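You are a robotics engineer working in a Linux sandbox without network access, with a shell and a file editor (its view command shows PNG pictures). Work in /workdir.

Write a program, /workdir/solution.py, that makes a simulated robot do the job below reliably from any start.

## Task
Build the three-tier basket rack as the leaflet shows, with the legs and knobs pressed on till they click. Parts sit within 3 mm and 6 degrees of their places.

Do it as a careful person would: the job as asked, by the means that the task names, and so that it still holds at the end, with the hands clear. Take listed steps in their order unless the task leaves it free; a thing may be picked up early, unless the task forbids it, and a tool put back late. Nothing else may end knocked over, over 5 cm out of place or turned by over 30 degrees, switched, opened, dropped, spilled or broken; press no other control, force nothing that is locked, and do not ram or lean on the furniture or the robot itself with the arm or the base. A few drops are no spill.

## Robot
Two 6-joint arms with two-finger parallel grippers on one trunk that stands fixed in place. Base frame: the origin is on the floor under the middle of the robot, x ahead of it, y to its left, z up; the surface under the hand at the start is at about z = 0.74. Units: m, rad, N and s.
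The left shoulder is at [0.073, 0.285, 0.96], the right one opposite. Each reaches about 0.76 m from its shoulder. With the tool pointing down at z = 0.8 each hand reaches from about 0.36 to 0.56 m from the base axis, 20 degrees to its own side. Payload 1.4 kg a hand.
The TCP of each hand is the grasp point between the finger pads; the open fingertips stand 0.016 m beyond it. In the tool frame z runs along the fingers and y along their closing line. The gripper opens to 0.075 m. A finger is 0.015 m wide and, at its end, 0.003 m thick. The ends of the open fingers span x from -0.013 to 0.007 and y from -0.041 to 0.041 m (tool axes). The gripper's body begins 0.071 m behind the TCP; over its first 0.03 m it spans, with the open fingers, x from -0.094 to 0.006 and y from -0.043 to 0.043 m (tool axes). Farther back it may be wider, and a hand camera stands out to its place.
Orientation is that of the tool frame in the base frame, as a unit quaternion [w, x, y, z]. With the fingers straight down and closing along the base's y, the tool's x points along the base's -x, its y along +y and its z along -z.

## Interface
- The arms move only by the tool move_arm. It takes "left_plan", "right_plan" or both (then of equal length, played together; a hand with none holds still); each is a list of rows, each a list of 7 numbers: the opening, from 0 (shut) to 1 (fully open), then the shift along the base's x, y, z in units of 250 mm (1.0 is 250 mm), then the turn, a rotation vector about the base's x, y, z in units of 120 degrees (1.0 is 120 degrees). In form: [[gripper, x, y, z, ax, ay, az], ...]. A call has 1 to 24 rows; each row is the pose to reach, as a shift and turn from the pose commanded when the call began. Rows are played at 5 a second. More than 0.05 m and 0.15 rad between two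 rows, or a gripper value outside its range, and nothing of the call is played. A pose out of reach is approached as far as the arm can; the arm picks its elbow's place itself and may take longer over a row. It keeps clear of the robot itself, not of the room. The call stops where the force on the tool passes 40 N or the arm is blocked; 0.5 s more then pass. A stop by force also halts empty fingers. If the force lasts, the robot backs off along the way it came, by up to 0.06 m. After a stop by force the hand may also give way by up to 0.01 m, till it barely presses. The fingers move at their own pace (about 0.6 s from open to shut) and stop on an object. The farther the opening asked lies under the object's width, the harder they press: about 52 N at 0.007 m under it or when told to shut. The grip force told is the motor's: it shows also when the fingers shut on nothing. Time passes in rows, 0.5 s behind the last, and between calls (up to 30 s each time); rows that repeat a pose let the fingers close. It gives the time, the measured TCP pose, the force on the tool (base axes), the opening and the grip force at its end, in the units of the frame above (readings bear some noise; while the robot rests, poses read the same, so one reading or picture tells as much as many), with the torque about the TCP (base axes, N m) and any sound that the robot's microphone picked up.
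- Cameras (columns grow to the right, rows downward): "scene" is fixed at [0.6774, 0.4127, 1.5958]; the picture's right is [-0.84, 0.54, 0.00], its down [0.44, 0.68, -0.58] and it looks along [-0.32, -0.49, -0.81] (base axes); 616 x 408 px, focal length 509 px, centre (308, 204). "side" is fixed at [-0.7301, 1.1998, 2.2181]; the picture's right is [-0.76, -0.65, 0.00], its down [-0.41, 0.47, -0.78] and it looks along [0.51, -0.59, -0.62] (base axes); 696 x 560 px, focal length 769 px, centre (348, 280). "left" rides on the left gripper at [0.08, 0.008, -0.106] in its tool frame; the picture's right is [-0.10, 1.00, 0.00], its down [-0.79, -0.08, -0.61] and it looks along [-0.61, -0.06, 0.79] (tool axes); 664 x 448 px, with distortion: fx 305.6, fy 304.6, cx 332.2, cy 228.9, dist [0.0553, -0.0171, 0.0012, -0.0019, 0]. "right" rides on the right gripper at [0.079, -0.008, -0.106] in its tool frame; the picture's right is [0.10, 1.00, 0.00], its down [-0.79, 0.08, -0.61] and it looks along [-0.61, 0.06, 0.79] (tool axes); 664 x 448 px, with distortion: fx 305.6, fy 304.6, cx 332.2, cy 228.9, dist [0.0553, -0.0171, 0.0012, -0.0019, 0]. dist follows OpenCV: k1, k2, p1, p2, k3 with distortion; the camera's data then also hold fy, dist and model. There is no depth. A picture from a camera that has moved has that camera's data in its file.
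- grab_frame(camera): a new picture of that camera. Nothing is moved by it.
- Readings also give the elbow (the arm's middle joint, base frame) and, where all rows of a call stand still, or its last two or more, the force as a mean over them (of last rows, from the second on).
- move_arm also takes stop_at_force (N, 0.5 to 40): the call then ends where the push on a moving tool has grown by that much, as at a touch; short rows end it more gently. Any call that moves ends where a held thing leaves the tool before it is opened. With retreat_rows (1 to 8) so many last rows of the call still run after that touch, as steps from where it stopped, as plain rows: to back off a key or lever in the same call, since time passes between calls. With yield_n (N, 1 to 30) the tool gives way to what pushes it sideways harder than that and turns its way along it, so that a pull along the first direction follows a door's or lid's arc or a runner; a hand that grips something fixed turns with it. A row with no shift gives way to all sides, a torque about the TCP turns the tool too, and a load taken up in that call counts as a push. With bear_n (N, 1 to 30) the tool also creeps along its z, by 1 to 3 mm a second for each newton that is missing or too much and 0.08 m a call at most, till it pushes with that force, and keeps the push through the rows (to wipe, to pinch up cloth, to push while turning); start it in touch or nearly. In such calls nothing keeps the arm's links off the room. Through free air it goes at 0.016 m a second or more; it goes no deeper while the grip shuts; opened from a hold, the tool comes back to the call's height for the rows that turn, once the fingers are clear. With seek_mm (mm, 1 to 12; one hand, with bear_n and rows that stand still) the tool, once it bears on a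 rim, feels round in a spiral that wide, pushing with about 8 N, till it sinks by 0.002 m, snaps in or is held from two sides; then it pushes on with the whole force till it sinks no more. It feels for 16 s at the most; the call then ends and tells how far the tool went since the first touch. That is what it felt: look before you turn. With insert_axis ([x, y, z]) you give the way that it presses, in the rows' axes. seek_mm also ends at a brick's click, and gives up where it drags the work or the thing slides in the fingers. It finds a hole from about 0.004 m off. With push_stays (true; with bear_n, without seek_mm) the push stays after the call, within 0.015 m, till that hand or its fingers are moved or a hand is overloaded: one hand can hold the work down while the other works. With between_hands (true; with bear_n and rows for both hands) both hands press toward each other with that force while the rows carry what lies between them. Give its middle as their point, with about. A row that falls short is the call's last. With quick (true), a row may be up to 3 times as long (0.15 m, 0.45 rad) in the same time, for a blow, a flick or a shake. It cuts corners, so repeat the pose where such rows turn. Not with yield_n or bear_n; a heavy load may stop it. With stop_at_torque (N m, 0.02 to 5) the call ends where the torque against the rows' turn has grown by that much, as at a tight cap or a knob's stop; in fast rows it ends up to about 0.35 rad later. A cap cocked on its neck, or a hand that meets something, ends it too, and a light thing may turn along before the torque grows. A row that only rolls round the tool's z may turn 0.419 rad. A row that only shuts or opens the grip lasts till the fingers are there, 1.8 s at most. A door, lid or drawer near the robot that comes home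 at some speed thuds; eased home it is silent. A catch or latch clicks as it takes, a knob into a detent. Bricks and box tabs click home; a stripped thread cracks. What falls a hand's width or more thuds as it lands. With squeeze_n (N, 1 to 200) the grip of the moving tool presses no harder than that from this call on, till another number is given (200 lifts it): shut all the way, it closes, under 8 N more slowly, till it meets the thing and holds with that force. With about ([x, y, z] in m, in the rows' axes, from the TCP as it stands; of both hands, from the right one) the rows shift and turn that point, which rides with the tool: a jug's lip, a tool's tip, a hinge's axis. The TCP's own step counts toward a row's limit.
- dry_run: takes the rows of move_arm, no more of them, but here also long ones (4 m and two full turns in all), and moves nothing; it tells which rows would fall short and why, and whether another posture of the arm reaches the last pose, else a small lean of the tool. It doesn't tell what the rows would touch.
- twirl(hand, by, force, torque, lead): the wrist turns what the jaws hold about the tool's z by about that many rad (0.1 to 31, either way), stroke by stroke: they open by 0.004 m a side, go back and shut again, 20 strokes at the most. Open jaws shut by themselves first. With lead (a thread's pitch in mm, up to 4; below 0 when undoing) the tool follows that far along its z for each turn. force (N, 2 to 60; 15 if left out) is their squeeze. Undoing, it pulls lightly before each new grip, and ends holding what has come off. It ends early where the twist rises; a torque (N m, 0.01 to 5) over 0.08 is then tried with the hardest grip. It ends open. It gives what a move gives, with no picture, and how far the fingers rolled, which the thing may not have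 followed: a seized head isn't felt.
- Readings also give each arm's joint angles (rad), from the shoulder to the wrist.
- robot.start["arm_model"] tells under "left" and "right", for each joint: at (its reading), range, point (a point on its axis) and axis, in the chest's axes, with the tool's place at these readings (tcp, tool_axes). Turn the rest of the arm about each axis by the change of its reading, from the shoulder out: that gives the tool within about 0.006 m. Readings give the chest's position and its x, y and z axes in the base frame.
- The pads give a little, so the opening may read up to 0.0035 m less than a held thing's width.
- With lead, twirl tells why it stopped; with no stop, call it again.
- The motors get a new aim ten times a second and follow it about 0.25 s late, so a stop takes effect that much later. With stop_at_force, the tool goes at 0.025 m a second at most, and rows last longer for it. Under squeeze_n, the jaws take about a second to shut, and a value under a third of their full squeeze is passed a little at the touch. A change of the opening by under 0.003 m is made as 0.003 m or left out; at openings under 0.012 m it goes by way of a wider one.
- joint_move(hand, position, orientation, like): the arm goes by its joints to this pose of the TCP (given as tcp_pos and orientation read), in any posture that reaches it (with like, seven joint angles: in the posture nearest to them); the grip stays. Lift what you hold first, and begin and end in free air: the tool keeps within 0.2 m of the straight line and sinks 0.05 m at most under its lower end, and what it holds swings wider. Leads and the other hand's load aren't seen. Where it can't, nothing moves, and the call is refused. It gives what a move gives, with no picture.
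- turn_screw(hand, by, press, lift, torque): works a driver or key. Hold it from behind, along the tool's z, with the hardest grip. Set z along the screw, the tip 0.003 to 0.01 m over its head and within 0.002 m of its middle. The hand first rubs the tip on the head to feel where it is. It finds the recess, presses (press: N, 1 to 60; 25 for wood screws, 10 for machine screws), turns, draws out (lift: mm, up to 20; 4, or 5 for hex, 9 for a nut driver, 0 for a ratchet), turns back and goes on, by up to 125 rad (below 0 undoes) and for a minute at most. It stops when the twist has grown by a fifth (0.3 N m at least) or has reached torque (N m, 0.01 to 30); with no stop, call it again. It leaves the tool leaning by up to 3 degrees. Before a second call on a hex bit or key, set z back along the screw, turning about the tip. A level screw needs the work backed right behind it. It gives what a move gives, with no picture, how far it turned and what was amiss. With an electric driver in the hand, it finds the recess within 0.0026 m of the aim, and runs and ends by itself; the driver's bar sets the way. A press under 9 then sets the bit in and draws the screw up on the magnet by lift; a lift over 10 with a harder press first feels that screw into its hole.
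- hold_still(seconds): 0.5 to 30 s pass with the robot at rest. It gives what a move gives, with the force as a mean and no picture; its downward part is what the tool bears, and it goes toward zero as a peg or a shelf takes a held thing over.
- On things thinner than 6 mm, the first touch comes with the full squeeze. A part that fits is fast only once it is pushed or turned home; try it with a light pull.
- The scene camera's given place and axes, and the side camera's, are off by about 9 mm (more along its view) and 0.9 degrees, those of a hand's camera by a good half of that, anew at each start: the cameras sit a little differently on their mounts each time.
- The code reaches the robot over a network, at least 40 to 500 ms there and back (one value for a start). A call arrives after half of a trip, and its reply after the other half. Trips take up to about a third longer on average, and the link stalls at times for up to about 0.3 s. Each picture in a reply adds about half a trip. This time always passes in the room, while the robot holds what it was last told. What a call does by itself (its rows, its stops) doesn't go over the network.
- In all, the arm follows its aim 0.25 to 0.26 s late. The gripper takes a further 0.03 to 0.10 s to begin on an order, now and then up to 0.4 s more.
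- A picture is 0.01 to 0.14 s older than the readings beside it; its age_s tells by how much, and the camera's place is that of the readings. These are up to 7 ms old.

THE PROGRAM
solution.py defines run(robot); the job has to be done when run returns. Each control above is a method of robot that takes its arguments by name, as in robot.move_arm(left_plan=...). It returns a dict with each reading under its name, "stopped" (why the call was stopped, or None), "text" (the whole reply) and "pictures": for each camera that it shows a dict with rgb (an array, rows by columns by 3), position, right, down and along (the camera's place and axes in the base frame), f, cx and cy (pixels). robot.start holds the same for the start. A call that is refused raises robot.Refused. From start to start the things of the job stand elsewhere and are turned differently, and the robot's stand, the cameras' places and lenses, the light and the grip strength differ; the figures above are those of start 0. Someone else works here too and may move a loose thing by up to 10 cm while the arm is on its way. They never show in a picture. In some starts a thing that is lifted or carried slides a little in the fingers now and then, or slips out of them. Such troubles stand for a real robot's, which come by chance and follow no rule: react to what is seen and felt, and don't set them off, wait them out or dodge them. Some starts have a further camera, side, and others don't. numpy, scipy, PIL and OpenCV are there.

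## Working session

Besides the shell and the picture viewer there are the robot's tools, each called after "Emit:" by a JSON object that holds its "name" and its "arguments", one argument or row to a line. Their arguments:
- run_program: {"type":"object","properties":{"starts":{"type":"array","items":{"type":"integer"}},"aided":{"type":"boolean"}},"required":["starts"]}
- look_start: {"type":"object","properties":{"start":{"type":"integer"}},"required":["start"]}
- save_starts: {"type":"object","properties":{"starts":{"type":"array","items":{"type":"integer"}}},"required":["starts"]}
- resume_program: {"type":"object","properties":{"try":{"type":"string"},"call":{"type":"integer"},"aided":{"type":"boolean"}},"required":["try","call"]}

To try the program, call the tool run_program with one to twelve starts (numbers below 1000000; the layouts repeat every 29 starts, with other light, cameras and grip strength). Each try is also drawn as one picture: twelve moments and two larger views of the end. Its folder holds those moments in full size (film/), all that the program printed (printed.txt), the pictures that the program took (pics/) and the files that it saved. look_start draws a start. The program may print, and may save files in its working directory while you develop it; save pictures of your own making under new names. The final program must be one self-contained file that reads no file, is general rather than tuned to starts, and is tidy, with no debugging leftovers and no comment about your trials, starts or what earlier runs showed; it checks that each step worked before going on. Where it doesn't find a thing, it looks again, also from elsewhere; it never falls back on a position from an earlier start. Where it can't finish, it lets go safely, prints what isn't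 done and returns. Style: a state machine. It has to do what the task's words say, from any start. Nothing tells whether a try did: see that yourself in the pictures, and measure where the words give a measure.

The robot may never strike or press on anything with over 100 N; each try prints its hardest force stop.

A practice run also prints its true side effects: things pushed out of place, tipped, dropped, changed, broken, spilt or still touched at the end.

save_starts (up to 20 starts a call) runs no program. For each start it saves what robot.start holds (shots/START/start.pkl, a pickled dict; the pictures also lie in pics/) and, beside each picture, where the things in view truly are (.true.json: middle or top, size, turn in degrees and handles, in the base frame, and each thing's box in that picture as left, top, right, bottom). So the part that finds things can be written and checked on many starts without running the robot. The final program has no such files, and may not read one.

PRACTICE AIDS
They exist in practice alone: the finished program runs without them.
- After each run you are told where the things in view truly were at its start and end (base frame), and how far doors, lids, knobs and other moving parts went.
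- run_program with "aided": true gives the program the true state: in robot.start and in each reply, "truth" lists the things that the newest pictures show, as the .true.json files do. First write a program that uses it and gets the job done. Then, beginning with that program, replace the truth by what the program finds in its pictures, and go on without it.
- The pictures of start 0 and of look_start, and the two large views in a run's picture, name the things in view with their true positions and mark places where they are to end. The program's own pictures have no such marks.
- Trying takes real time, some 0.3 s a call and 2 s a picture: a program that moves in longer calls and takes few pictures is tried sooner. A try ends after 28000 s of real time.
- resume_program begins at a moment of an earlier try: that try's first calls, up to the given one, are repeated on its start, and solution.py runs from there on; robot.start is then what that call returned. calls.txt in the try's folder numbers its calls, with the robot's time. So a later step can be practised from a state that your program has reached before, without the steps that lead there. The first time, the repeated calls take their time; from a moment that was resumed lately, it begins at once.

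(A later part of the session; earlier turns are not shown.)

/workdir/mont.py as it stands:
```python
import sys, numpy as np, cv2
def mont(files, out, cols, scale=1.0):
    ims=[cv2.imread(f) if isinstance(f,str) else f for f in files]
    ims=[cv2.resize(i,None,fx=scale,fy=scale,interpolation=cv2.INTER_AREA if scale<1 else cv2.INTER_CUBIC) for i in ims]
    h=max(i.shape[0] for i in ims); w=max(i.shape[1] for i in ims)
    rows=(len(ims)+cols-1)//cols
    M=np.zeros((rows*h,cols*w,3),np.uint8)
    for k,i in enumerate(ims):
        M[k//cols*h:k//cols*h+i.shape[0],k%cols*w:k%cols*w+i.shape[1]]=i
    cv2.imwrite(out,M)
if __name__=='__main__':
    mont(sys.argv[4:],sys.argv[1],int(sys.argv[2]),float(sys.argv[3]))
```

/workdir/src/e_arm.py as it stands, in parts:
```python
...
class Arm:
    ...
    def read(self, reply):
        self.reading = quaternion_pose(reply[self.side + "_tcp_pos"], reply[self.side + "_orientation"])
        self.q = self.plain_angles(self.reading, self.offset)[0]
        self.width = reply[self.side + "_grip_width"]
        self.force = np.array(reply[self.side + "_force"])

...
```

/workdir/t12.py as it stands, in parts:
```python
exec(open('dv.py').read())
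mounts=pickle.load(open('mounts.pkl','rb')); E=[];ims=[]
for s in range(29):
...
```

```bash
cd /workdir && cat src/c_parts.py src/d_vision.py
```

```text
# ---------------------------------------------------------------- the parts

TABLE = 0.74
HOLED = ("green", "yellow", "red", "blue")
COLOURS = {  # tests on light, blueness, redness, and on the first two against the bench nearby
    "green": lambda light, blue, red, lift, tint: [(-red - 0.16) / 0.1, (0.2 - blue - red * 0.2) / 0.1],
    "red": lambda light, blue, red, lift, tint: [(red - 0.45) / 0.15],
    "yellow": lambda light, blue, red, lift, tint: [(-blue - 0.5) / 0.2, (0.42 - red) / 0.08, (red + 0.1) / 0.08,
                                                    (-blue - 2.6 * red) / 0.1],
    "blue": lambda light, blue, red, lift, tint: [(blue - 0.45) / 0.15],
    "wood": lambda light, blue, red, lift, tint: [(-blue - 0.13) / 0.06, (red - 0.07) / 0.04, (0.5 - red) / 0.08,
                                                  (blue + 3.2 * red) / 0.08, (-blue - 0.6 * red) / 0.08],
    "black": lambda light, blue, red, lift, tint: [(-light - 0.5) / 0.2, (blue + 0.02) / 0.06, (0.5 - blue) / 0.1,
                                                   (0.2 - np.abs(red)) / 0.06],
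    "white": lambda light, blue, red, lift, tint: [(tint - 0.032) / 0.02 + lift / 0.16, (0.16 - blue) / 0.03,
                                                   (0.085 - np.abs(red)) / 0.03, (light + 0.55) / 0.15,
                                                   (tint + 0.04) / 0.03],
    "bench": lambda light, blue, red, lift, tint: [(0.04 - np.abs(tint)) / 0.015, (0.05 - np.abs(red)) / 0.02,
                                                   (light + 0.7) / 0.15],
}


def basket_shape(post=10.9, deck=41.5, stud=5.4, top=53.6, wx=94.55, wy=64.55, wall=3.1, rim=41.9, floor=5.9):
    s = Shape(2.5)
    for i in (-1, 1):
        for j in (-1, 1):
            s.cylinder(i * 90, j * 60, (0, deck), post)
            s.cylinder(i * 90, j * 60, (deck, top - 1.2), stud)
            s.cylinder(i * 90, j * 60, (top - 1.2, top), stud - 1.2, (False, True))
        s.box((-90, 90), (i * wy, i * (wy - wall)), (1.8, rim))
        s.box((i * wx, i * (wx - wall)), (-60, 60), (1.8, rim))
    s.box((wall - wx, wx - wall), (wall - wy, wy - wall), (1.8, floor))
    return s.finish()


def leg_shape(radius=10.0, body=60.0, stud=5.4, top=72.0, bevel=1.2):
    s = Shape(1.5)
    s.cylinder(0, 0, (0, body), radius)
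    s.cylinder(0, 0, (body, top - bevel), stud, (True, False))
    s.cylinder(0, 0, (top - bevel, top), stud - bevel, (False, True))
    return s.finish()


def knob_shape(radius=11.0, side=15.0, top=24.0, flat=1.0):
    s = Shape(1.0)
    dome = [(flat + (radius - flat) * math.cos(a), side + (top - side) * math.sin(a))
            for a in np.arange(0, 91, 15) * DEG]
    s.lathe([(radius, 0.0)] + dome)
    s.circle(0, 0, 0, radius)
    return s.finish()


def divider_shape(half=60.5, thick=1.5, top=34.0, tab=46.0, tab_foot=20.0, tab_top=15.0):
    s = Shape(2.0)
    s.box((-half, half), (-thick, thick), (0, top), edges=False)
    grip = [(-tab_foot, top), (tab_foot, top), (tab_top, tab), (-tab_top, tab)]
    s.prism(*[[(x, y, z) for x, z in grip] for y in (-thick, thick)], edges=False)
    side = [(half, 0), (half, top), (tab_foot, top), (tab_top, tab)]
    outline = side + [(-x, z) for x, z in side[::-1]]
    for k, (x, z) in enumerate(outline):
        for y in (-thick, thick):
            s.line((x, y, z), (outline[k - 1][0], y, outline[k - 1][1]))
        s.line((x, -thick, z), (x, thick, z))
    return s.finish()


def holder_shape(half=62.0, wide=52.0, base=8.0, pitch=36.0, slot=2.0, rail=7.0, top=20.0, length=62.0):
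    s = Shape(2.5)
    s.box((-half, half), (-wide, wide), (0, base))
    for y in (-pitch, 0, pitch):
        for i in (-1, 1):
            s.box((-length, length), (y + i * slot, y + i * rail), (base, top))
    return s.finish()


def cup_shape(half=29.0, deep=17.5, wall=2.5, rim=42.0, top=45.0, reach=25.5, lip=2.5, low=33.0, under=42.0):
    s = Shape(2.0)
    s.box((-half, half), (-deep, wall - deep), (0, rim), edges=False)
    s.box((-half, half), (deep - wall, deep), (0, top), edges=False)
    for i in (-1, 1):
        s.box((i * half, i * (half - wall)), (-deep, deep), (0, rim), edges=False)
    s.box((-half, half), (-deep, deep), (0, wall), edges=False)
    s.box((-half, half), (deep - wall, reach), (under, top), edges=False)
    s.box((-half, half), (reach - lip, reach), (low, top), edges=False)
    side = [(-deep, rim), (-deep, 0), (deep, 0), (deep, under), (reach - lip, under), (reach - lip, low), (reach, low),
            (reach, top), (deep - wall, top), (deep - wall, rim)]
    for k, (y, z) in enumerate(side):
        for x in (-half, half):
            s.line((x, y, z), (x, *side[k - 1]))
        s.line((-half, y, z), (half, y, z)) if k < 9 else None
    inner = half - wall
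    s.line((-inner, wall - deep, rim), (inner, wall - deep, rim))
    for x in (-inner, inner):
        s.line((x, wall - deep, rim), (x, deep - wall, rim))
    return s.finish()


# z, back, front, inner and outer face of a finger whose pad lies at y = 0 (tool axes, mm)
FINGER = np.array([(-62, -78.0, 7.7, 4.1, 26.2), (-50, -65.0, 7.56, 2.9, 21.28), (-40, -54.0, 7.45, 1.95, 17.18),
                   (-30, -43.25, 7.34, 1.0, 13.09), (-20, -32.65, 7.23, 0, 8.99), (-13, -28.15, 7.15, 0, 6.24),
                   (-5, -23.05, 7.07, 0, 4.84), (3, -17.75, 6.98, 0, 3.5), (10, -11.35, 6.9, 0, 2.31),
                   (13.6, -8.2, 6.75, 0, 1.7)])


def finger_shape(side):
    s = Shape(1.0)
    cuts = [[(x, side * y, z) for x, y in ((back, inner), (back, outer), (front, outer), (front, inner))]
            for z, back, front, inner, outer in FINGER]
    for k, (near, far) in enumerate(zip(cuts, cuts[1:])):
        s.prism(near, far, edges=False)
        if 0 < k < 8:
            s.line(near[2], far[2])
        if k > 3:
            s.line(near[0], far[0])
    s.line(cuts[-1][2], cuts[-1][3])
    return s.finish()


def palm_shape():
    s = Shape()
    for y in range(-60, 60, 15):
        s.box((-92, 9), (y, y + 15), (-100, -60), edges=False)
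    return s.finish()


FINGERS = {side: finger_shape(side) for side in (-1, 1)}
PALM = palm_shape()


# ---------------------------------------------------------------- vision

class Node:
    """A pose, given in its parent's axes or, without a parent, in the base frame."""

    def __init__(self, place, parent=None):
        self.place, self.parent = place, parent

    def world(self):
        return self.place if self.parent is None else self.parent.world() @ self.place

    def chain(self):
        return [self] + (self.parent.chain() if self.parent else [])

    def attach(self, parent):
        world = self.world()
        self.place, self.parent = world if parent is None else inv(parent.world()) @ world, parent


class Body(Node):
    """A shape of one colour at a pose."""

    def __init__(self, shape, colour, place, parent=None):
        super().__init__(place, parent)
        self.shape, self.colour = shape, colour


def sample(image, pixels):
    pixels = pixels.astype(np.float32)
    return cv2.remap(image, pixels[..., 0], pixels[..., 1], cv2.INTER_LINEAR, borderMode=cv2.BORDER_REPLICATE)


def disc(radius):
    return cv2.getStructuringElement(cv2.MORPH_ELLIPSE, (2 * radius + 1, 2 * radius + 1))


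def camera_pose(picture):
    axes = np.array([picture["right"], picture["down"], picture["along"]]).T
    return pose(picture["position"], Rotation.from_matrix(axes).as_matrix())


class View(Node):
    """One picture with its camera's pose and lens."""

    def __init__(self, picture, place, parent=None):
        super().__init__(place, parent)
        self.rgb = np.asarray(picture["rgb"], np.float32)
        self.height, self.width = self.rgb.shape[:2]
        self.focus = np.array([picture["f"], picture.get("fy", picture["f"])])
        self.centre = np.array([picture["cx"], picture["cy"]]) - 0.5
        self.lens = np.array(picture.get("dist", np.zeros(5)))
        self.open = np.ones((self.height, self.width), np.float32)
        self.table = np.array([150.0, 147.0, 128.0], np.float32)
        self.maps = {}

    def project(self, points):
        """Pixels of points given in the camera's axes."""
        z = np.maximum(points[..., 2], 1e-3)
        x, y = np.clip(points[..., 0] / z, -1.6, 1.6), np.clip(points[..., 1] / z, -1.6, 1.6)
        k1, k2, p1, p2, _ = self.lens
        r2 = x * x + y * y
        k = 1 + k1 * r2 + k2 * r2 * r2
        return np.stack([x * k + 2 * p1 * x * y + p2 * (r2 + 2 * x * x),
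                         y * k + p1 * (r2 + 2 * y * y) + 2 * p2 * x * y], -1) * self.focus + self.centre

    def ray(self, pixel):
        """The direction, in the base frame, in which a pixel looks."""
        d = np.append((pixel - self.centre) / self.focus, 1.0)
        for _ in range(4):
            d[:2] += (pixel - self.project(d)) / self.focus
        return self.world()[:3, :3] @ d

    def shown(self, points):
        """Pixels of points given in the camera's axes, and which of them lie in the free part of the picture."""
        pixels = self.project(points)
        ok = (points[..., 2] > 0.015) & (pixels > 3).all(-1) & (pixels < [self.width - 4, self.height - 4]).all(-1)
        at = pixels[ok].round().astype(int)
        ok[ok] = self.open[at[:, 1], at[:, 0]] > 0
        return pixels, ok

    def silhouette(self, shape, place, scale=1.0, origin=(0, 0), size=None):
        """The mask that a shape at a pose in the base frame covers, in a scaled window of the picture."""
        mask = np.zeros(size or (self.height, self.width), np.uint8)
        points = apply(inv(self.world()) @ place, shape.corners)
        pixels = ((self.project(points) - origin + 0.5) * scale - 0.5) * 16
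        start = 0
        for piece in shape.pieces:
            part = slice(start, start + len(piece))
            start += len(piece)
            if points[part, 2].max() > 0.015:
                cv2.fillConvexPoly(mask, cv2.convexHull(pixels[part].astype(np.int32)), 1, cv2.LINE_8, 4)
        return mask

    def cover(self, bodies, margin):
        """Leave out what these bodies hide."""
        for body in bodies:
            self.open[cv2.dilate(self.silhouette(body.shape, body.world()), disc(margin)) > 0] = 0

    def table_colour(self):
        """The most common colour where the bench should be, or None if too little of it shows."""
        x, y = np.meshgrid(np.arange(0.26, 0.62, 0.005), np.arange(-0.5, 0.4, 0.005))
        grid = np.stack([x.ravel(), y.ravel(), np.full(x.size, TABLE)], 1)
        pixels, ok = self.shown(apply(inv(self.world()), grid))
        if ok.sum() < 800:
            return None
        colours = np.log(sample(cv2.GaussianBlur(self.rgb, (0, 0), 1), pixels[ok][None])[0] + 3)
        hues = colours - colours.mean(1, keepdims=True)
        hue = np.array([0.05, 0.04, -0.09])
        for limit in (0.15, 0.08, 0.04, 0.03):
            near = np.linalg.norm(hues - hue, axis=1) < limit
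            if near.sum() < 300:
                return None
            hue = np.median(hues[near], 0)
        return np.exp(np.median(colours[near], 0)) - 3

    def channels(self):
        """Light, blueness and redness, all 0 for the bench's colour, and the first two for the bench nearby."""
        if "channels" not in self.maps:
            r, g, b = cv2.split(np.log(cv2.GaussianBlur(self.rgb, (0, 0), 0.8) / self.table + 0.06) - 0.058)
            light, blue, red = (r + g + b) / 3, b - (r + g) / 2, r - g
            small = [cv2.resize(c, None, fx=0.25, fy=0.25, interpolation=cv2.INTER_AREA)
                     for c in (light, blue, red, self.open)]
            local = [np.zeros_like(small[0])] * 2
            for limit in (0.045, 0.03, 0.022):
                bench = ((np.abs(small[1] - local[1]) < limit) & (np.abs(small[2]) < 0.04) & (small[3] > 0.9)
                         & (np.abs(small[0] - local[0]) < 8 * limit)).astype(np.float32)
                weight = cv2.GaussianBlur(bench, (0, 0), 6) + 0.02
                local = [cv2.GaussianBlur(c * bench, (0, 0), 6) / weight for c in small[:2]]
            self.maps["channels"] = [light, blue, red] + [cv2.resize(c, (self.width, self.height)) for c in local]
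        return self.maps["channels"]

    def likeness(self, colour):
        """For each pixel, from -1 to 1, how much it looks like that colour; 0 where it is covered."""
        if colour not in self.maps:
            light, blue, red, local_light, local_blue = self.channels()
            tests = COLOURS[colour](light, blue, red, light - local_light, blue - local_blue)
            like = np.clip(np.minimum.reduce(tests), -1, 1)
            if colour in HOLED:
                _, labels, stats, _ = cv2.connectedComponentsWithStats((like < 0.3).astype(np.uint8), connectivity=4)
                like[(stats[:, 4] < 150)[labels]] = 1
            self.maps[colour] = like
        return self.maps[colour] * self.open

    def outline(self, body, others, skip=1):
        """The body's visible edge points: in its own axes, as pixels, their outward normals, and which are outline."""
        relative = inv(self.world()) @ body.world()
        eye = inv(relative)[:3, 3]
        points, tangents = (a[::skip] for a in body.shape.edges(eye))
        ok = self.shown(apply(relative, points))[1]
        points, tangents = points[ok], tangents[ok]
        ok = body.shape.hit(eye, points - eye) > 1 - 0.0005 / np.linalg.norm(points - eye, axis=1)
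        points, tangents = points[ok], tangents[ok]
        rays = points - eye
        aside = unit(cross(rays, tangents)) * (1.5 / self.focus[0] * np.linalg.norm(rays, axis=1))[:, None]
        free, free_back = np.isinf(body.shape.hit(eye, rays + aside)), np.isinf(body.shape.hit(eye, rays - aside))
        aside[free_back] *= -1
        ok = np.ones(len(points), bool)
        for other in others:
            if other is not body:
                into = inv(other.world()) @ body.world()
                for k in (-1.5, 1.5):
                    ok &= other.shape.hit(apply(into, eye), (rays + k * aside) @ into[:3, :3].T) > 1
        points, tangents, aside = points[ok], tangents[ok], aside[ok]
        pixels = self.project(apply(relative, points))
        normals = unit(self.project(apply(relative, points + 1e-4 * tangents)) - pixels)[:, ::-1] * [-1, 1]
        normals *= np.sign((normals * (self.project(apply(relative, points + aside)) - pixels)).sum(1))[:, None]
        return points, pixels, normals, (free ^ free_back)[ok]

    def colour_edges(self, colour, pixels, normals, reach):
        """Along each normal: how far out the colour ends, and a weight."""
        steps = np.arange(-reach - 4.0, reach + 4.1)
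        line = pixels[:, None] + normals[:, None] * steps[:, None]
        inside = (line > 0).all(-1) & (line < [self.width - 1, self.height - 1]).all(-1)
        total = np.cumsum(sample(self.likeness(colour), line) * inside, 1)
        score = np.minimum(total[:, 4:-4] - total[:, :-8], total[:, 4:-4] - total[:, 8:]) / 4
        steps = steps[4:-4] + 0.5
        best = (score - 0.3 * np.abs(steps) / reach).argmax(1)
        return steps[best], 1.0 * (score[np.arange(len(best)), best] > 0.3)

    def sharp_edges(self, pixels, normals, reach):
        """Along each normal: how far out the strongest nearby edge lies, and a weight."""
        steps = np.arange(-reach - 1, reach + 1.1, 0.5)
        line = pixels[:, None] + normals[:, None] * steps[:, None]
        along = (normals[:, ::-1] * [-1, 1])[:, None]
        colours = sum(sample(self.rgb, line + k * along) for k in (-1, 0, 1)) / 3
        slope, steps = np.linalg.norm(colours[:, 2:] - colours[:, :-2], axis=2), steps[1:-1]
        peak = (slope[:, 1:-1] >= slope[:, 2:]) & (slope[:, 1:-1] > slope[:, :-2])
        best = (slope[:, 1:-1] * peak * np.exp(-0.5 * (steps[1:-1] / reach) ** 2)).argmax(1)
        rows = np.arange(len(best))
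        before, top, after = (slope[rows, best + k] for k in range(3))
        shift = np.clip(0.25 * (before - after) / np.minimum(before - 2 * top + after, -1e-6), -0.5, 0.5)
        return steps[best + 1] + shift, np.clip(top / 30, 0, 1) * (peak[rows, best] & (top > 8))


class Match:
    """A body's edges in one view, and where the picture has them."""

    def __init__(self, view, body, others, coarse):
        self.view, self.body, self.coarse = view, body, coarse
        self.points, _, self.normals, self.outer = view.outline(body, others)
        if coarse:
            self.points, self.normals, self.outer = (a[self.outer] for a in (self.points, self.normals, self.outer))
        self.found = self.weights = None

    def in_camera(self):
        return apply(inv(self.view.world()) @ self.body.world(), self.points)

    def search(self, reach):
        pixels = self.view.project(self.in_camera())
        if self.coarse:
            offsets, weights = self.view.colour_edges(self.body.colour, pixels, self.normals, reach)
        else:
            offsets, weights = self.view.sharp_edges(pixels, self.normals, reach)
        self.found, self.weights = pixels + self.normals * offsets[:, None], weights * np.where(self.outer, 1, 0.5)

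    def errors(self):
        return ((self.found - self.view.project(self.in_camera())) * self.normals).sum(1)

    def slopes(self, free):
        """How each edge point moves along its normal with a nudge of each free node."""
        seen, world = self.in_camera(), apply(self.body.world(), self.points)
        pull = np.c_[self.normals, -(self.normals * seen[:, :2]).sum(1) / seen[:, 2]]
        pull = (pull * (self.view.focus[0] / seen[:, 2:])) @ self.view.world()[:3, :3].T
        slopes = np.zeros((len(seen), len(free), 6))
        for k, node in enumerate(free):
            sign = (node in self.body.chain()) - (node in self.view.chain())
            if sign:
                axes = node.parent.world()[:3, :3] if node.parent else np.eye(3)
                slopes[:, k] = sign * np.c_[pull @ axes, cross(world - node.world()[:3, 3], pull) @ axes]
        return slopes.reshape(len(seen), -1)


class Fit:
    """Moves the free nodes ({node: six standard deviations}) till the bodies' edges lie on the pictures' edges."""

    def __init__(self, views, free, bodies, others=(), reach=8):
        self.free, self.priors = list(free), [node.place for node in free]
        self.stiffness = 1 / np.concatenate([np.asarray(free[node], float) for node in free]) ** 2
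        self.information = np.diag(self.stiffness)
        stages = [(r, r) for r in (30, 20, 12, 7, 4) if r <= reach] + [(2.5, 2), (1.5, 1.5)]
        for stage in stages:
            self.matches = [Match(view, body, list(bodies) + list(others), stage[0] > 3)
                            for view in views for body in bodies]
            self.matches = [m for m in self.matches if len(m.points)]
            for r in stage:
                for match in self.matches:
                    match.search(r)
                for share in (0.8, 0.6, 0.5) if r > 3 else (0.5, 0.4, 0.3):
                    self.step(r * share, 1 / max(r / 2, 1) ** 2)

    def step(self, scale, trust):
        self.information = np.diag(self.stiffness)
        push = -self.stiffness * np.concatenate([gap(n.place, p) for n, p in zip(self.free, self.priors)])
        for match in self.matches:
            errors, slopes = match.errors(), match.slopes(self.free)
            weights = trust * match.weights / (1 + (errors / scale) ** 2) ** 2
            self.information += slopes.T @ (slopes * weights[:, None])
            push += slopes.T @ (weights * errors)
        for node, d in zip(self.free, np.linalg.solve(self.information, push).reshape(-1, 6)):
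            node.place = nudge(node.place, d)

    def undo(self):
        for node, prior in zip(self.free, self.priors):
            node.place = prior

    def support(self, body, inner=False):
        """How many of the body's outline (or inner edge) points show, and the share of them that lies on an edge."""
        hits = [((np.abs(m.errors()) < 0.9) & (m.weights > 0))[m.outer != inner]
                for m in self.matches if m.body is body]
        hits = np.concatenate(hits + [[]])
        return len(hits), float(hits.mean()) if len(hits) else 0.0

    def spread(self, node):
        """The covariance of a free node's pose."""
        k = 6 * self.free.index(node)
        return np.linalg.inv(self.information)[k:k + 6, k:k + 6]
```

```bash
cd /workdir && cat src/e_arm.py dv.py t13.py
```

```text
# ---------------------------------------------------------------- the arms

OPEN = 0.075
# What parts the true tool from the motors' readings: six joint offsets, the sag of two wrist joints, the shift and
# lean of the arm's foot, and the shift of the TCP. These are the values expected before anything has been seen.
FAULT_MEAN = np.array([0, 6, 0, 0, 0, 0, 10, 4.5, 0, 0, 0, 0, -14, 0, 0, 0]) * 1e-3
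FAULT_SPREAD = np.array([5, 7, 5, 40, 22, 30, 3, 2, 8, 4, 3, 4, 5, 1, 0.5, 1]) * 1e-3
JOINT_PLAY = np.array([2.2, 0.8, 0.8, 1.2, 1.0, 0.8]) * 1e-3
STIFFNESS = np.array([80.0, 80.0, 80.0, 10.0, 10.0, 10.0])
FRICTION = np.array([4, 14, 9, 11, 7, 6]) * 1e-3


def turns(angle, axis):
    """Rotation matrices about the x, y or z axis (0, 1, 2) for an array of angles."""
    r = np.zeros(np.shape(angle) + (3, 3))
    i, j = (axis + 1) % 3, (axis + 2) % 3
    r[..., axis, axis] = 1
    r[..., i, i] = r[..., j, j] = np.cos(angle)
    r[..., j, i] = np.sin(angle)
    r[..., i, j] = -r[..., j, i]
    return r


def poses(positions, rotations):
    t = np.zeros(np.broadcast_shapes(np.shape(positions)[:-1], np.shape(rotations)[:-2]) + (4, 4))
    t[..., :3, :3], t[..., :3, 3], t[..., 3, 3] = rotations, positions, 1
    return t


def hand_balls():
    """Balls (x, y, z, radius, side) that fill the gripper; those with a side ride on that finger."""
    balls = []
    for z, step in ((13.2, 3.5), (9, 4.5), (4, 6), (-2, 7), (-10, 8), (-20, 10), (-32, 13), (-46, 17), (-60, 22)):
        back, front, inner, outer = (np.interp(z, FINGER[:, 0], FINGER[:, k]) for k in range(1, 5))
        radius = max((outer - inner) / 2, 1.6) + max(0.0, -z - 15) * 0.06
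        for x in np.linspace(back + radius * 0.7, front - radius * 0.7, round((front - back - radius) / step) + 1):
            balls += [(x, side * (inner + radius), z, radius, side) for side in (-1, 1)]
    balls += [(x, y, -84, 21, 0) for x in (-80, -56, -32, -8) for y in (-29, 0, 29)]
    balls += [(-44, 0, z, 39, 0) for z in (-110, -140, -175)]
    balls += [(-80, 0, -112, 22, 0), (82, 0, -110, 25, 0), (50, 0, -116, 13, 0), (28, 0, -118, 13, 0), (6, 0, -120, 13, 0)]
    return np.array(balls) * [MM, MM, MM, MM, 1]


HAND = hand_balls()
LINK_RADII = np.array([50, 50, 48, 42, 42, 42, 45, 55, 48, 48]) * MM


def gripper_balls(tools, opening):
    """Centres of the gripper's balls for an array of tool poses."""
    centres = HAND[:, :3] + np.multiply.outer(np.multiply.outer(opening, HAND[:, 4]) / 2, EY)
    return centres @ np.swapaxes(tools[..., :3, :3], -1, -2) + tools[..., None, :3, 3]


class Arm:
    """One arm. Its angles are azimuth, three pitches, swing and roll: R = Rz Ry Ry Ry Rx Rz."""

    def __init__(self, side, start):
        self.side = side
        model, real = start["arm_model"][side], [0, 1, 3, 4, 5, 6]
        chest = np.array(start["chest position"])
        point, axis = np.array(model["point"])[real] + chest, unit(np.array(model["axis"], float)[real])
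        tool = pose(np.array(model["tcp"]) + chest, Rotation.from_matrix(np.array(model["tool_axes"]).T).as_matrix())
        hub = point[5] + axis[5] * ((point[4] - point[5]) @ axis[5])
        self.foot = np.append(point[0, :2], point[1, 2])
        self.lengths = np.linalg.norm(np.diff([self.foot, point[1], point[2], point[3], hub], axis=0), axis=1)
        self.offset = tool[:3, :3].T @ (tool[:3, 3] - hub)
        self.faults = FAULT_MEAN.copy()
        at = self.plain_angles(tool, self.offset)[0]
        signs = np.sign((self.jacobian(at)[3:].T * axis).sum(1))
        spans = np.array(model["range"])[real] - np.array(model["at"])[real][:, None]
        self.limits = np.sort(at[:, None] + signs[:, None] * spans, axis=1)
        self.read(start)
        self.aim = self.q.copy()
        self.lag = np.zeros(6)
        self.opening = self.width
        self.trim = np.eye(4)
        self.node = Node(self.tool(self.q))
        self.mount = self.table = self.held = None

    def read(self, reply):
        self.reading = quaternion_pose(reply[self.side + "_tcp_pos"], reply[self.side + "_orientation"])
        self.q = self.plain_angles(self.reading, self.offset)[0]
        self.width = reply[self.side + "_grip_width"]
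        self.force = np.array(reply[self.side + "_force"])

    def plain_frames(self, q, offset):
        """Shoulder, elbow, wrist and hub points, the wrist's axes and the tool's pose, for an array of angles."""
        out = np.stack([np.cos(q[..., 0]), np.sin(q[..., 0]), np.zeros_like(q[..., 0])], -1)
        points = [self.foot + self.lengths[0] * out]
        pitches = np.cumsum(q[..., 1:4], -1)
        for k in range(3):
            pitch = pitches[..., k, None]
            points.append(points[-1] + self.lengths[k + 1] * (np.sin(pitch) * out + np.cos(pitch) * EZ))
        wrist = turns(q[..., 0], 2) @ turns(pitches[..., 2], 1)
        axes = wrist @ turns(q[..., 4], 0) @ turns(q[..., 5], 2)
        return points, wrist, poses(points[-1] + axes @ offset, axes)

    def plain_angles(self, tools, offset):
        """Angles for an array of tool poses, and how far the elbow could still stretch."""
        hub = tools[..., :3, 3] - tools[..., :3, :3] @ offset - self.foot
        azimuth = np.arctan2(hub[..., 1], hub[..., 0])
        m = turns(-azimuth, 2) @ tools[..., :3, :3]
        pitch = np.arctan2(m[..., 0, 2], m[..., 2, 2]) % (2 * math.pi)
        near, upper, fore, link = self.lengths
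        x = np.hypot(hub[..., 0], hub[..., 1]) - near - link * np.sin(pitch)
        z = hub[..., 2] - link * np.cos(pitch)
        elbow = np.arccos(np.clip((x * x + z * z - upper ** 2 - fore ** 2) / (2 * upper * fore), -1, 1))
        shoulder = np.arctan2(x, z) - np.arctan2(fore * np.sin(elbow), upper + fore * np.cos(elbow))
        return np.stack([azimuth, shoulder, elbow, pitch - shoulder - elbow, -np.arcsin(np.clip(m[..., 1, 2], -1, 1)),
                         np.arctan2(m[..., 1, 0], m[..., 1, 1])], -1), upper + fore - np.hypot(x, z)

    def commanded(self, q):
        return self.plain_frames(q, self.offset)[2]

    def bend(self, q):
        """How far the links stand from what the motors read."""
        pitch = q[..., 1:4].sum(-1)
        bend = np.zeros(q.shape) + self.faults[:6]
        bend[..., 3] += self.faults[6] * np.sin(pitch)
        bend[..., 4] += self.faults[7] * np.sin(q[..., 4]) * np.cos(pitch)
        return bend

    def stand(self):
        lean = rot(np.append(self.faults[11:13], 0))
        return pose(self.foot + self.faults[8:11] - lean @ self.foot, lean)

    def tool(self, q):
        """Where the tool truly is at these motor angles."""
        return self.stand() @ self.plain_frames(q + self.bend(q), self.offset + self.faults[13:])[2]

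    def solve(self, tools):
        """Motor angles for an array of true tool poses, and their least distance from a limit."""
        q, stretch = self.plain_angles(inv(self.stand()) @ tools, self.offset + self.faults[13:])
        q = q - self.bend(q)
        slack = np.minimum(q - self.limits[:, 0], self.limits[:, 1] - q).min(-1)
        return q, np.minimum(np.minimum(slack, stretch * 25), 1.3 - np.abs(q[..., 4]))

    def jacobian(self, q, point=None):
        points, wrist, tool = self.plain_frames(q, self.offset)
        axes = np.array([EZ, wrist[:, 1], wrist[:, 1], wrist[:, 1], wrist[:, 0], tool[:3, 2]])
        origins = np.array([self.foot] + points + points[-1:])
        return np.vstack([cross(axes, (tool[:3, 3] if point is None else point) - origins).T, axes.T])

    def balls(self, q, opening):
        """Centres and radii of the balls that fill the arm and its gripper, for an array of angles."""
        (shoulder, elbow, wrist, hub), axes, tool = self.plain_frames(q + self.bend(q), self.offset + self.faults[13:])
        links = [hub - 0.05 * axes[..., 0], wrist - 0.025 * axes[..., 0]]
        links += [wrist + (elbow - wrist) * f for f in (0, 0.2, 0.4, 0.6, 0.8, 1)]
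        links += [elbow + (shoulder - elbow) * f for f in (0.25, 0.5)]
        centres = np.concatenate([gripper_balls(tool, opening), np.stack(links, -2)], -2)
        return apply(self.stand(), centres), np.concatenate([HAND[:, 3], LINK_RADII])

    def update(self):
        self.node.place = self.trim @ self.tool(self.q)

    def angles(self, tool):
        """Motor angles for a tool pose near the place that the camera last looked at."""
        return self.solve(inv(self.trim) @ tool)[0]

    def fingers(self):
        return [Body(FINGERS[side], "black", pose(side * self.width / 2 * EY), self.node) for side in (-1, 1)]

    def gripper(self):
        return self.fingers() + [Body(PALM, "black", np.eye(4), self.node)]


def calibrate(arms, sightings):
    """Fit the arms' faults to sightings (arm, angles, thing, its pose in the tool's axes, covariance there) of things
    that stand still on the bench. Returns the things' poses."""
    things = list(dict.fromkeys(s[2] for s in sightings))
    size = len(FAULT_MEAN)
    x = np.concatenate([arm.faults for arm in arms] + [np.zeros(3 * len(things))])
    roots = []
    for arm, q, thing, seen, covariance in sightings:
        world = arm.tool(q) @ seen
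        k = size * len(arms) + 3 * things.index(thing)
        x[k:k + 3] = world[0, 3], world[1, 3], yaw_of(world)
        turn = np.kron(np.eye(2), arm.tool(q)[:3, :3])
        play = arm.jacobian(q, world[:3, 3]) * JOINT_PLAY
        floor = np.diag([0.3 * MM] * 3 + [0.1 * DEG] * 3) ** 2
        roots.append(np.linalg.inv(np.linalg.cholesky(3 * turn @ covariance @ turn.T + play @ play.T + floor)))

    def errors(x):
        for k, arm in enumerate(arms):
            arm.faults = x[size * k:size * (k + 1)]
        flats = x[size * len(arms):].reshape(-1, 3)
        places = {thing: flat_pose(f[0], f[1], TABLE, f[2]) for thing, f in zip(things, flats)}
        misses = [gap(arm.tool(q) @ seen, places[thing]) for arm, q, thing, seen, _ in sightings]
        for miss in misses:
            miss[5] = wrap(miss[5], math.pi)
        misses = [root @ miss for root, miss in zip(roots, misses)]
        return np.concatenate(misses + [(arm.faults - FAULT_MEAN) / FAULT_SPREAD for arm in arms]), places

    slopes = None
    for k, scale in enumerate((1e3, 30, 15, 8, 5, 4, 4)):
        e = errors(x)[0]
        if k in (0, 2):
            slopes = np.array([(errors(x + 1e-6 * d)[0] - e) / 1e-6 for d in np.eye(len(x))]).T
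        weights = np.ones(len(e))
        n = 6 * len(sightings)
        weights[:n] = np.repeat(1 / (1 + (e[:n].reshape(-1, 6) ** 2).sum(1) / scale ** 2), 6)
        x = x - np.linalg.solve(slopes.T @ (slopes * weights[:, None]), slopes.T @ (weights * e))
    return errors(x)[1]
import pickle,glob,time,os,sys
for f in sorted(glob.glob('/workdir/src/[a-w]_*.py')): exec(compile(open(f).read(),f,'exec'))
np.set_printoptions(precision=2,suppress=True,linewidth=170)
sys.path.insert(0,'/workdir')
from mont import mont
S6=np.array([1e3]*3+[57.3]*3)
def draw(v,bodies,s=2,others=(),crop=None):
    im=cv2.resize(v.rgb[...,::-1].astype(np.uint8),None,fx=s,fy=s,interpolation=cv2.INTER_CUBIC); U=[]
    for b in bodies:
        P,u,n,o=v.outline(b,list(bodies)+list(others)); U.append(u)
        for p,k in zip(u,o): cv2.circle(im,(int(((p[0]+.5)*s-.5)*16),int(((p[1]+.5)*s-.5)*16)),11,(255,0,255) if k else (255,255,0),-1,cv2.LINE_AA,4)
    if crop:
        U=np.vstack(U); c=((U.min(0)+U.max(0))/2*s).astype(int) if len(U) else [crop,crop]
        x=int(np.clip(c[0]-crop//2,0,im.shape[1]-crop));y=int(np.clip(c[1]-crop//2,0,im.shape[0]-crop)); im=im[y:y+crop,x:x+crop]
    return im
def fingers(tool,w): return [Body(FINGERS[s],'black',pose((0,s*w/2,0)),tool) for s in(-1,1)]
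exec(open('dv.py').read())
from kin import Kin
O=pickle.load(open('armdata2.pkl','rb')); rng=np.random.default_rng(0)
for s in (4,7,13,20):
    st=pickle.load(open(f'shots/{s}/start.pkl','rb')); A={h:Arm(h,st) for h in('left','right')}; S=[]
    if s==4:
        for a in A.values(): print(a.foot*1e3,a.lengths*1e3,a.offset*1e3,a.limits.T,a.q,gap(a.commanded(a.q),a.reading)*S6,len(HAND))
    for o in O:
        if o['s']!=s: continue
        a=A[o['h']]; q=a.plain_angles(o['Tr'],a.offset)[0]
        for (k,c),Tc,C,_ in o['obs']:
            B=flat_pose(*c[:2],.74,0); T=Tc@inv(o['M']); seen=inv(T)@B
            G=np.eye(6); r=B[:3,3]-Tc[:3,3]; G[:3,3:]=-np.array([[0,-r[2],r[1]],[r[2],0,-r[0]],[-r[1],r[0],0]]); G=np.kron(np.eye(2),T[:3,:3].T)@G
            S.append(((a,q,(k,c),seen,G@C@G.T),o['i'],T))
    for n in (3,5,30):
      R=[];t=time.time()
      for rep in range(4 if n<30 else 1):
        ids=[i for h in A for i in rng.permutation(sorted({x[1] for x in S if x[0][0].side==h}))[:n]]
        for a in A.values(): a.faults=FAULT_MEAN.copy()
        calibrate(list(A.values()),[x[0] for x in S if x[1] in ids])
        E=np.array([gap(x[0][0].tool(x[0][1]),x[2]) for x in S])*S6; E[:,[0,1,5]]-=E[:,[0,1,5]].mean(0); R.append(np.sqrt((E**2).mean(0)))
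      print(s,n,np.mean(R,0),round(time.time()-t,1))
    for a in A.values(): print('   ',a.faults*1e3)
```

View /workdir/start0/pics/000_scene.png

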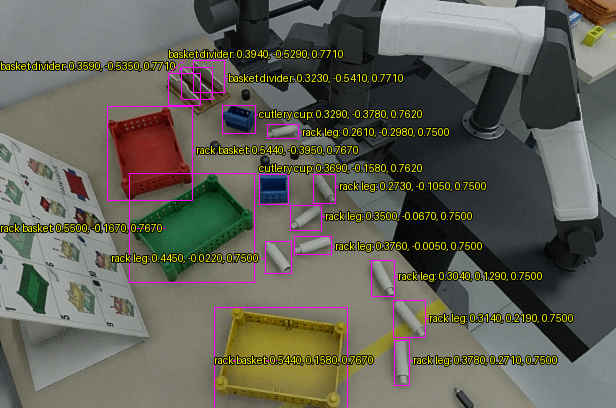

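```bash
cd /workdir && cat base2.py && cat e6.py | head -80 && python3 -c "
import pickle
L=pickle.load(open('runs/003_start0/log.pkl','rb')); print(type(L),len(L))
for x in L[:3]: print(type(x), x.keys() if isinstance(x,dict) else x)
L=pickle.load(open('runs/008_start0/log.pkl','rb')); print(type(L),len(L))
for x in L[:3]: print(type(x), x.keys() if isinstance(x,dict) else x)
"; cat mont.py
```

```text
class C(B):
    """keeps the commanded pose"""
    def __init__(s,robot):
        B.__init__(s,robot); s.cmd={h:s.pose(h) for h in ('left','right')}; s.qc={h:s.q(h) for h in ('left','right')}; s.mv=[]
    def jm(s,h,p,R,like=None):
        kw={}
        if like is not None: kw['like']=[float(x) for x in np.insert(like,2,0)]
        s.last=s.r.joint_move(hand=h,position=[float(x) for x in p],orientation=[float(x) for x in R2q(R)],**kw)
        s.cmd[h]=(np.array(p,float),R); s.qc[h]=s.k[h].ik(np.array(p,float),R,s.q(h))[0]
        s.rec(h,'jm')
    def rec(s,h,tag):
        p1,R1=s.pose(h); qm=s.k[h].ik(p1,R1,s.q(h))[0]
        s.mv.append(dict(h=h,tag=tag,qc=s.qc[h].copy(),q=s.q(h),qm=qm,cmd=s.cmd[h],read={k:v for k,v in s.last.items() if k not in('pictures','truth','text')}))
        print(h,tag,'t',s.last['time'],'qc',s.qc[h],'q-qc mrad',np.round((s.q(h)-s.qc[h])*1000,1),'dp',np.round((p1-s.cmd[h][0])*1000,1),s.last['stopped'],s.last[h+'_force'])
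    def path(s,h,poses,g=None,tag='',**kw):
        if g is not None: s.g[h]=g
        for i in range(0,len(poses),24):
            p0,R0=s.cmd[h]
            rows=[[float(x) for x in [s.g[h],*((p-p0)/0.25),*(lg(R@R0.T)/np.radians(120))]] for p,R in poses[i:i+24]]
            s.last=s.r.move_arm(**{h+'_plan':rows},**kw)
            s.cmd[h]=poses[i:i+24][-1]
        s.qc[h]=s.k[h].ik(*s.cmd[h],s.q(h))[0]
        s.rec(h,tag)
    def to(s,h,p,R,g=None,hold=0,step=0.04,astep=0.12,tag='to',**kw):
        p0,R0=s.cmd[h]; d=np.array(p)-p0; w=lg(R@R0.T)
        n=max(1,int(np.ceil(max(np.linalg.norm(d)/step,np.linalg.norm(w)/astep))))
        s.path(h,[(p0+d*min(1,(i+1)/n),rv(w*min(1,(i+1)/n))@R0) for i in range(n+hold)],g,tag,**kw)
    def toq(s,h,q,**kw): s.to(h,*s.k[h].fk(q),**kw)
def run(robot):
    with contextlib.redirect_stdout(open('log.txt','w')): b=C(robot); 
    try:
        with contextlib.redirect_stdout(open('log.txt','w')): run2(robot,b)
    finally: pickle.dump(dict(log=b.log,mv=b.mv,start=robot.start),open('log.pkl','wb'))
def qpath(b,h,q1,**kw):
    q0=b.qc[h]; k=b.k[h]; n=2
    while True:
        P=[k.fk(q0+(q1-q0)*i/n) for i in range(n+1)]
        if all(np.linalg.norm(a[0]-c[0])<0.045 and np.linalg.norm(lg(a[1]@c[1].T))<0.14 for a,c in zip(P,P[1:])): break
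        n+=1
    b.path(h,P[1:],**kw)
def run2(robot,b):
    h='left'; rng=np.random.default_rng(0)
    b.to('right',[0.3,-0.35,1.0],tool(0,10))
    R=tool(-30,20); p=np.array([0.42,0.05,0.92]); b.to(h,p,R); k=b.k[h]; q0=b.qc[h].copy()
    for i in range(8):
        q=q0+rng.normal(size=6)*0.01
        b.path(h,[k.fk(q+a*np.array([.5,1.3,1,-1,1,1])) for a in (0,.03,-.027,.024,-.021,.018,-.015,.012,-.009,.006,-.003,0)],tag='dither')
    for roll in (0,80):
        b.to('left',[0.42,0.08,0.98],tool(-55,40),g=0.3); b.to('right',[0.42,-0.12,0.98],tool(55,40,roll),g=0.3)
        for y in (-0.04,-0.01,0.01,0.03,0.04,0.05):
            b.to('right',[0.42,y,0.98],tool(55,40,roll),tag='close'); print([l for l in b.last['text'].split('\n') if ':' not in l[:22]])
        b.pic('scene','s%d'%roll); b.pic('left','l%d'%roll); b.pic('right','r%d'%roll)
        b.to('right',[0.42,-0.12,0.98],tool(55,40,roll))
    b.to('left',[0.3,0.3,1.0],tool(0,10))
    h='right'; b.to(h,[0.42,-0.3,0.95],tool(0,10),g=1)
    for n,(p,a) in enumerate([((0.44,-0.36,0.83),(0,20,0)),((0.41,-0.43,0.83),(-20,15,-10)),((0.40,-0.33,0.83),(0,0,-50)),((0.33,-0.44,0.83),(-20,0,50)),((0.46,-0.55,0.84),(-10,10,0)),((0.45,-0.52,0.85),(0,0,-45)),
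       ((0.47,-0.25,0.83),(10,10,0)),((0.58,-0.37,0.82),(-10,25,0)),((0.58,-0.17,0.80),(7,25,0)),((0.55,-0.40,0.81),(-10,15,70)),((0.45,-0.15,0.82),(20,15,0)),((0.39,-0.07,0.82),(50,0,-30))]):
        b.to(h,b.cmd[h][0]*[1,1,0]+[0,0,0.87],b.cmd[h][1]); b.to(h,[*p[:2],0.87],tool(*a)); b.to(h,p,tool(*a)); b.pic(h,'c%d'%n)
<class 'list'> 20
<class 'dict'> dict_keys(['cam', 'name', 'pic', 'read', 'truth'])
<class 'dict'> dict_keys(['cam', 'name', 'pic', 'read', 'truth'])
<class 'dict'> dict_keys(['cam', 'name', 'pic', 'read', 'truth'])
<class 'dict'> 3
import sys, numpy as np, cv2
def mont(files, out, cols, scale=1.0):
    ims=[cv2.imread(f) if isinstance(f,str) else f for f in files]
    ims=[cv2.resize(i,None,fx=scale,fy=scale,interpolation=cv2.INTER_AREA if scale<1 else cv2.INTER_CUBIC) for i in ims]
    h=max(i.shape[0] for i in ims); w=max(i.shape[1] for i in ims)
    rows=(len(ims)+cols-1)//cols
    M=np.zeros((rows*h,cols*w,3),np.uint8)
    for k,i in enumerate(ims):
        M[k//cols*h:k//cols*h+i.shape[0],k%cols*w:k%cols*w+i.shape[1]]=i
    cv2.imwrite(out,M)
if __name__=='__main__':
    mont(sys.argv[4:],sys.argv[1],int(sys.argv[2]),float(sys.argv[3]))Traceback (most recent call last):
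  File "<string>", line 6, in <module>
    for x in L[:3]: print(type(x), x.keys() if isinstance(x,dict) else x)
             ~^^^^
KeyError: slice(None, 3, None)
```

```bash
cd /workdir && cat > t14.py <<'E'
exec(open('dv.py').read())
L=pickle.load(open('runs/003_start0/log.pkl','rb'))+pickle.load(open('runs/008_start0/log.pkl','rb'))['log']
L=[x for x in L if x['cam'] in('left','right')]
print([(i,x['cam'],x['name']) for i,x in enumerate(L)])
ims=[]
for i,x in enumerate(L):
    im=np.ascontiguousarray(x['pic']['rgb'][...,::-1]).copy(); cv2.putText(im,str(i),(10,40),0,1.4,(0,0,255),3); ims.append(im)
mont(ims,'tmp/m.png',5,0.55)
print(L[-1]['truth'])
print(pickle.load(open('mounts.pkl','rb')).keys())
E
python3 t14.py
```

```text
[(0, 'right', 'a0'), (1, 'right', 'leaf0'), (2, 'right', 'leaf1'), (3, 'right', 'leaf2'), (4, 'right', 'leaf3'), (5, 'right', 'leaf4'), (6, 'right', 'leaf5'), (7, 'right', 'part0'), (8, 'right', 'part1'), (9, 'right', 'part2'), (10, 'right', 'part3'), (11, 'right', 'part4'), (12, 'right', 'part5'), (13, 'right', 'part6'), (14, 'right', 'part7'), (15, 'right', 'part8'), (16, 'right', 'part9'), (17, 'left', 'leg0'), (18, 'left', 'leg1'), (19, 'left', 'leg2'), (20, 'left', 'l0'), (21, 'right', 'r0'), (22, 'left', 'l80'), (23, 'right', 'r80'), (24, 'right', 'c0'), (25, 'right', 'c1'), (26, 'right', 'c2'), (27, 'right', 'c3'), (28, 'right', 'c4'), (29, 'right', 'c5'), (30, 'right', 'c6'), (31, 'right', 'c7'), (32, 'right', 'c8'), (33, 'right', 'c9'), (34, 'right', 'c10'), (35, 'right', 'c11')]
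[{'name': 'rack basket', 'centre': [0.55, -0.167, 0.767], 'size': [0.202, 0.142, 0.054], 'yaw': 7.0, 'tilt': 0, 'foot_top_z': [0.74, 0.794]}, {'name': 'basket divider', 'centre': [0.323, -0.541, 0.771], 'size': [0.121, 0.003, 0.046], 'yaw': -81.0, 'tilt': 0, 'foot_top_z': [0.748, 0.794]}, {'name': 'rack basket', 'centre': [0.544, 0.158, 0.767], 'size': [0.202, 0.142, 0.054], 'yaw': 138.0, 'tilt': 0, 'foot_top_z': [0.74, 0.794]}, {'name': 'basket divider', 'centre': [0.359, -0.535, 0.771], 'size': [0.121, 0.003, 0.046], 'yaw': -81.0, 'tilt': 0, 'foot_top_z': [0.748, 0.794]}, {'name': 'rack basket', 'centre': [0.544, -0.395, 0.767], 'size': [0.202, 0.142, 0.054], 'yaw': -102.0, 'tilt': 0, 'foot_top_z': [0.74, 0.794]}, {'name': 'basket divider', 'centre': [0.394, -0.529, 0.771], 'size': [0.121, 0.003, 0.046], 'yaw': -81.0, 'tilt': 0, 'foot_top_z': [0.748, 0.794]}, {'name': 'cutlery cup', 'centre': [0.329, -0.378, 0.762], 'size': [0.058, 0.043, 0.045], 'yaw': -55.0, 'tilt': 0, 'foot_top_z': [0.74, 0.785]}, {'name': 'cutlery cup', 'centre': [0.369, -0.158, 0.762], 'size': [0.058, 0.043, 0.045], 'yaw': 148.0, 'tilt': 0, 'foot_top_z': [0.74, 0.785]}, {'name': 'rack leg', 'centre': [0.445, -0.022, 0.75], 'size': [0.02, 0.02, 0.072], 'yaw': -89.0, 'tilt': 90, 'foot_top_z': [0.74, 0.76]}, {'name': 'rack leg', 'centre': [0.261, -0.298, 0.75], 'size': [0.02, 0.02, 0.072], 'yaw': -14.0, 'tilt': 90, 'foot_top_z': [0.74, 0.76]}, {'name': 'rack leg', 'centre': [0.378, 0.271, 0.75], 'size': [0.02, 0.02, 0.072], 'yaw': 55.0, 'tilt': 90, 'foot_top_z': [0.74, 0.76]}, {'name': 'rack leg', 'centre': [0.35, -0.067, 0.75], 'size': [0.02, 0.02, 0.072], 'yaw': 8.0, 'tilt': 90, 'foot_top_z': [0.74, 0.76]}, {'name': 'rack leg', 'centre': [0.304, 0.129, 0.75], 'size': [0.02, 0.02, 0.072], 'yaw': 77.0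, 'tilt': 90, 'foot_top_z': [0.74, 0.76]}, {'name': 'rack leg', 'centre': [0.314, 0.219, 0.75], 'size': [0.02, 0.02, 0.072], 'yaw': 88.0, 'tilt': 90, 'foot_top_z': [0.74, 0.76]}, {'name': 'rack leg', 'centre': [0.376, -0.005, 0.75], 'size': [0.02, 0.02, 0.072], 'yaw': -12.0, 'tilt': 90, 'foot_top_z': [0.74, 0.76]}, {'name': 'rack leg', 'centre': [0.273, -0.105, 0.75], 'size': [0.02, 0.02, 0.072], 'yaw': 82.0, 'tilt': 90, 'foot_top_z': [0.74, 0.76]}]Traceback (most recent call last):
  File "/workdir/t14.py", line 10, in <module>
    print(pickle.load(open('mounts.pkl','rb')).keys())
          ^^^^^^^^^^^^^^^^^^^^^^^^^^^^^^^^^^^^^^^^^
AttributeError: 'list' object has no attribute 'keys'
```

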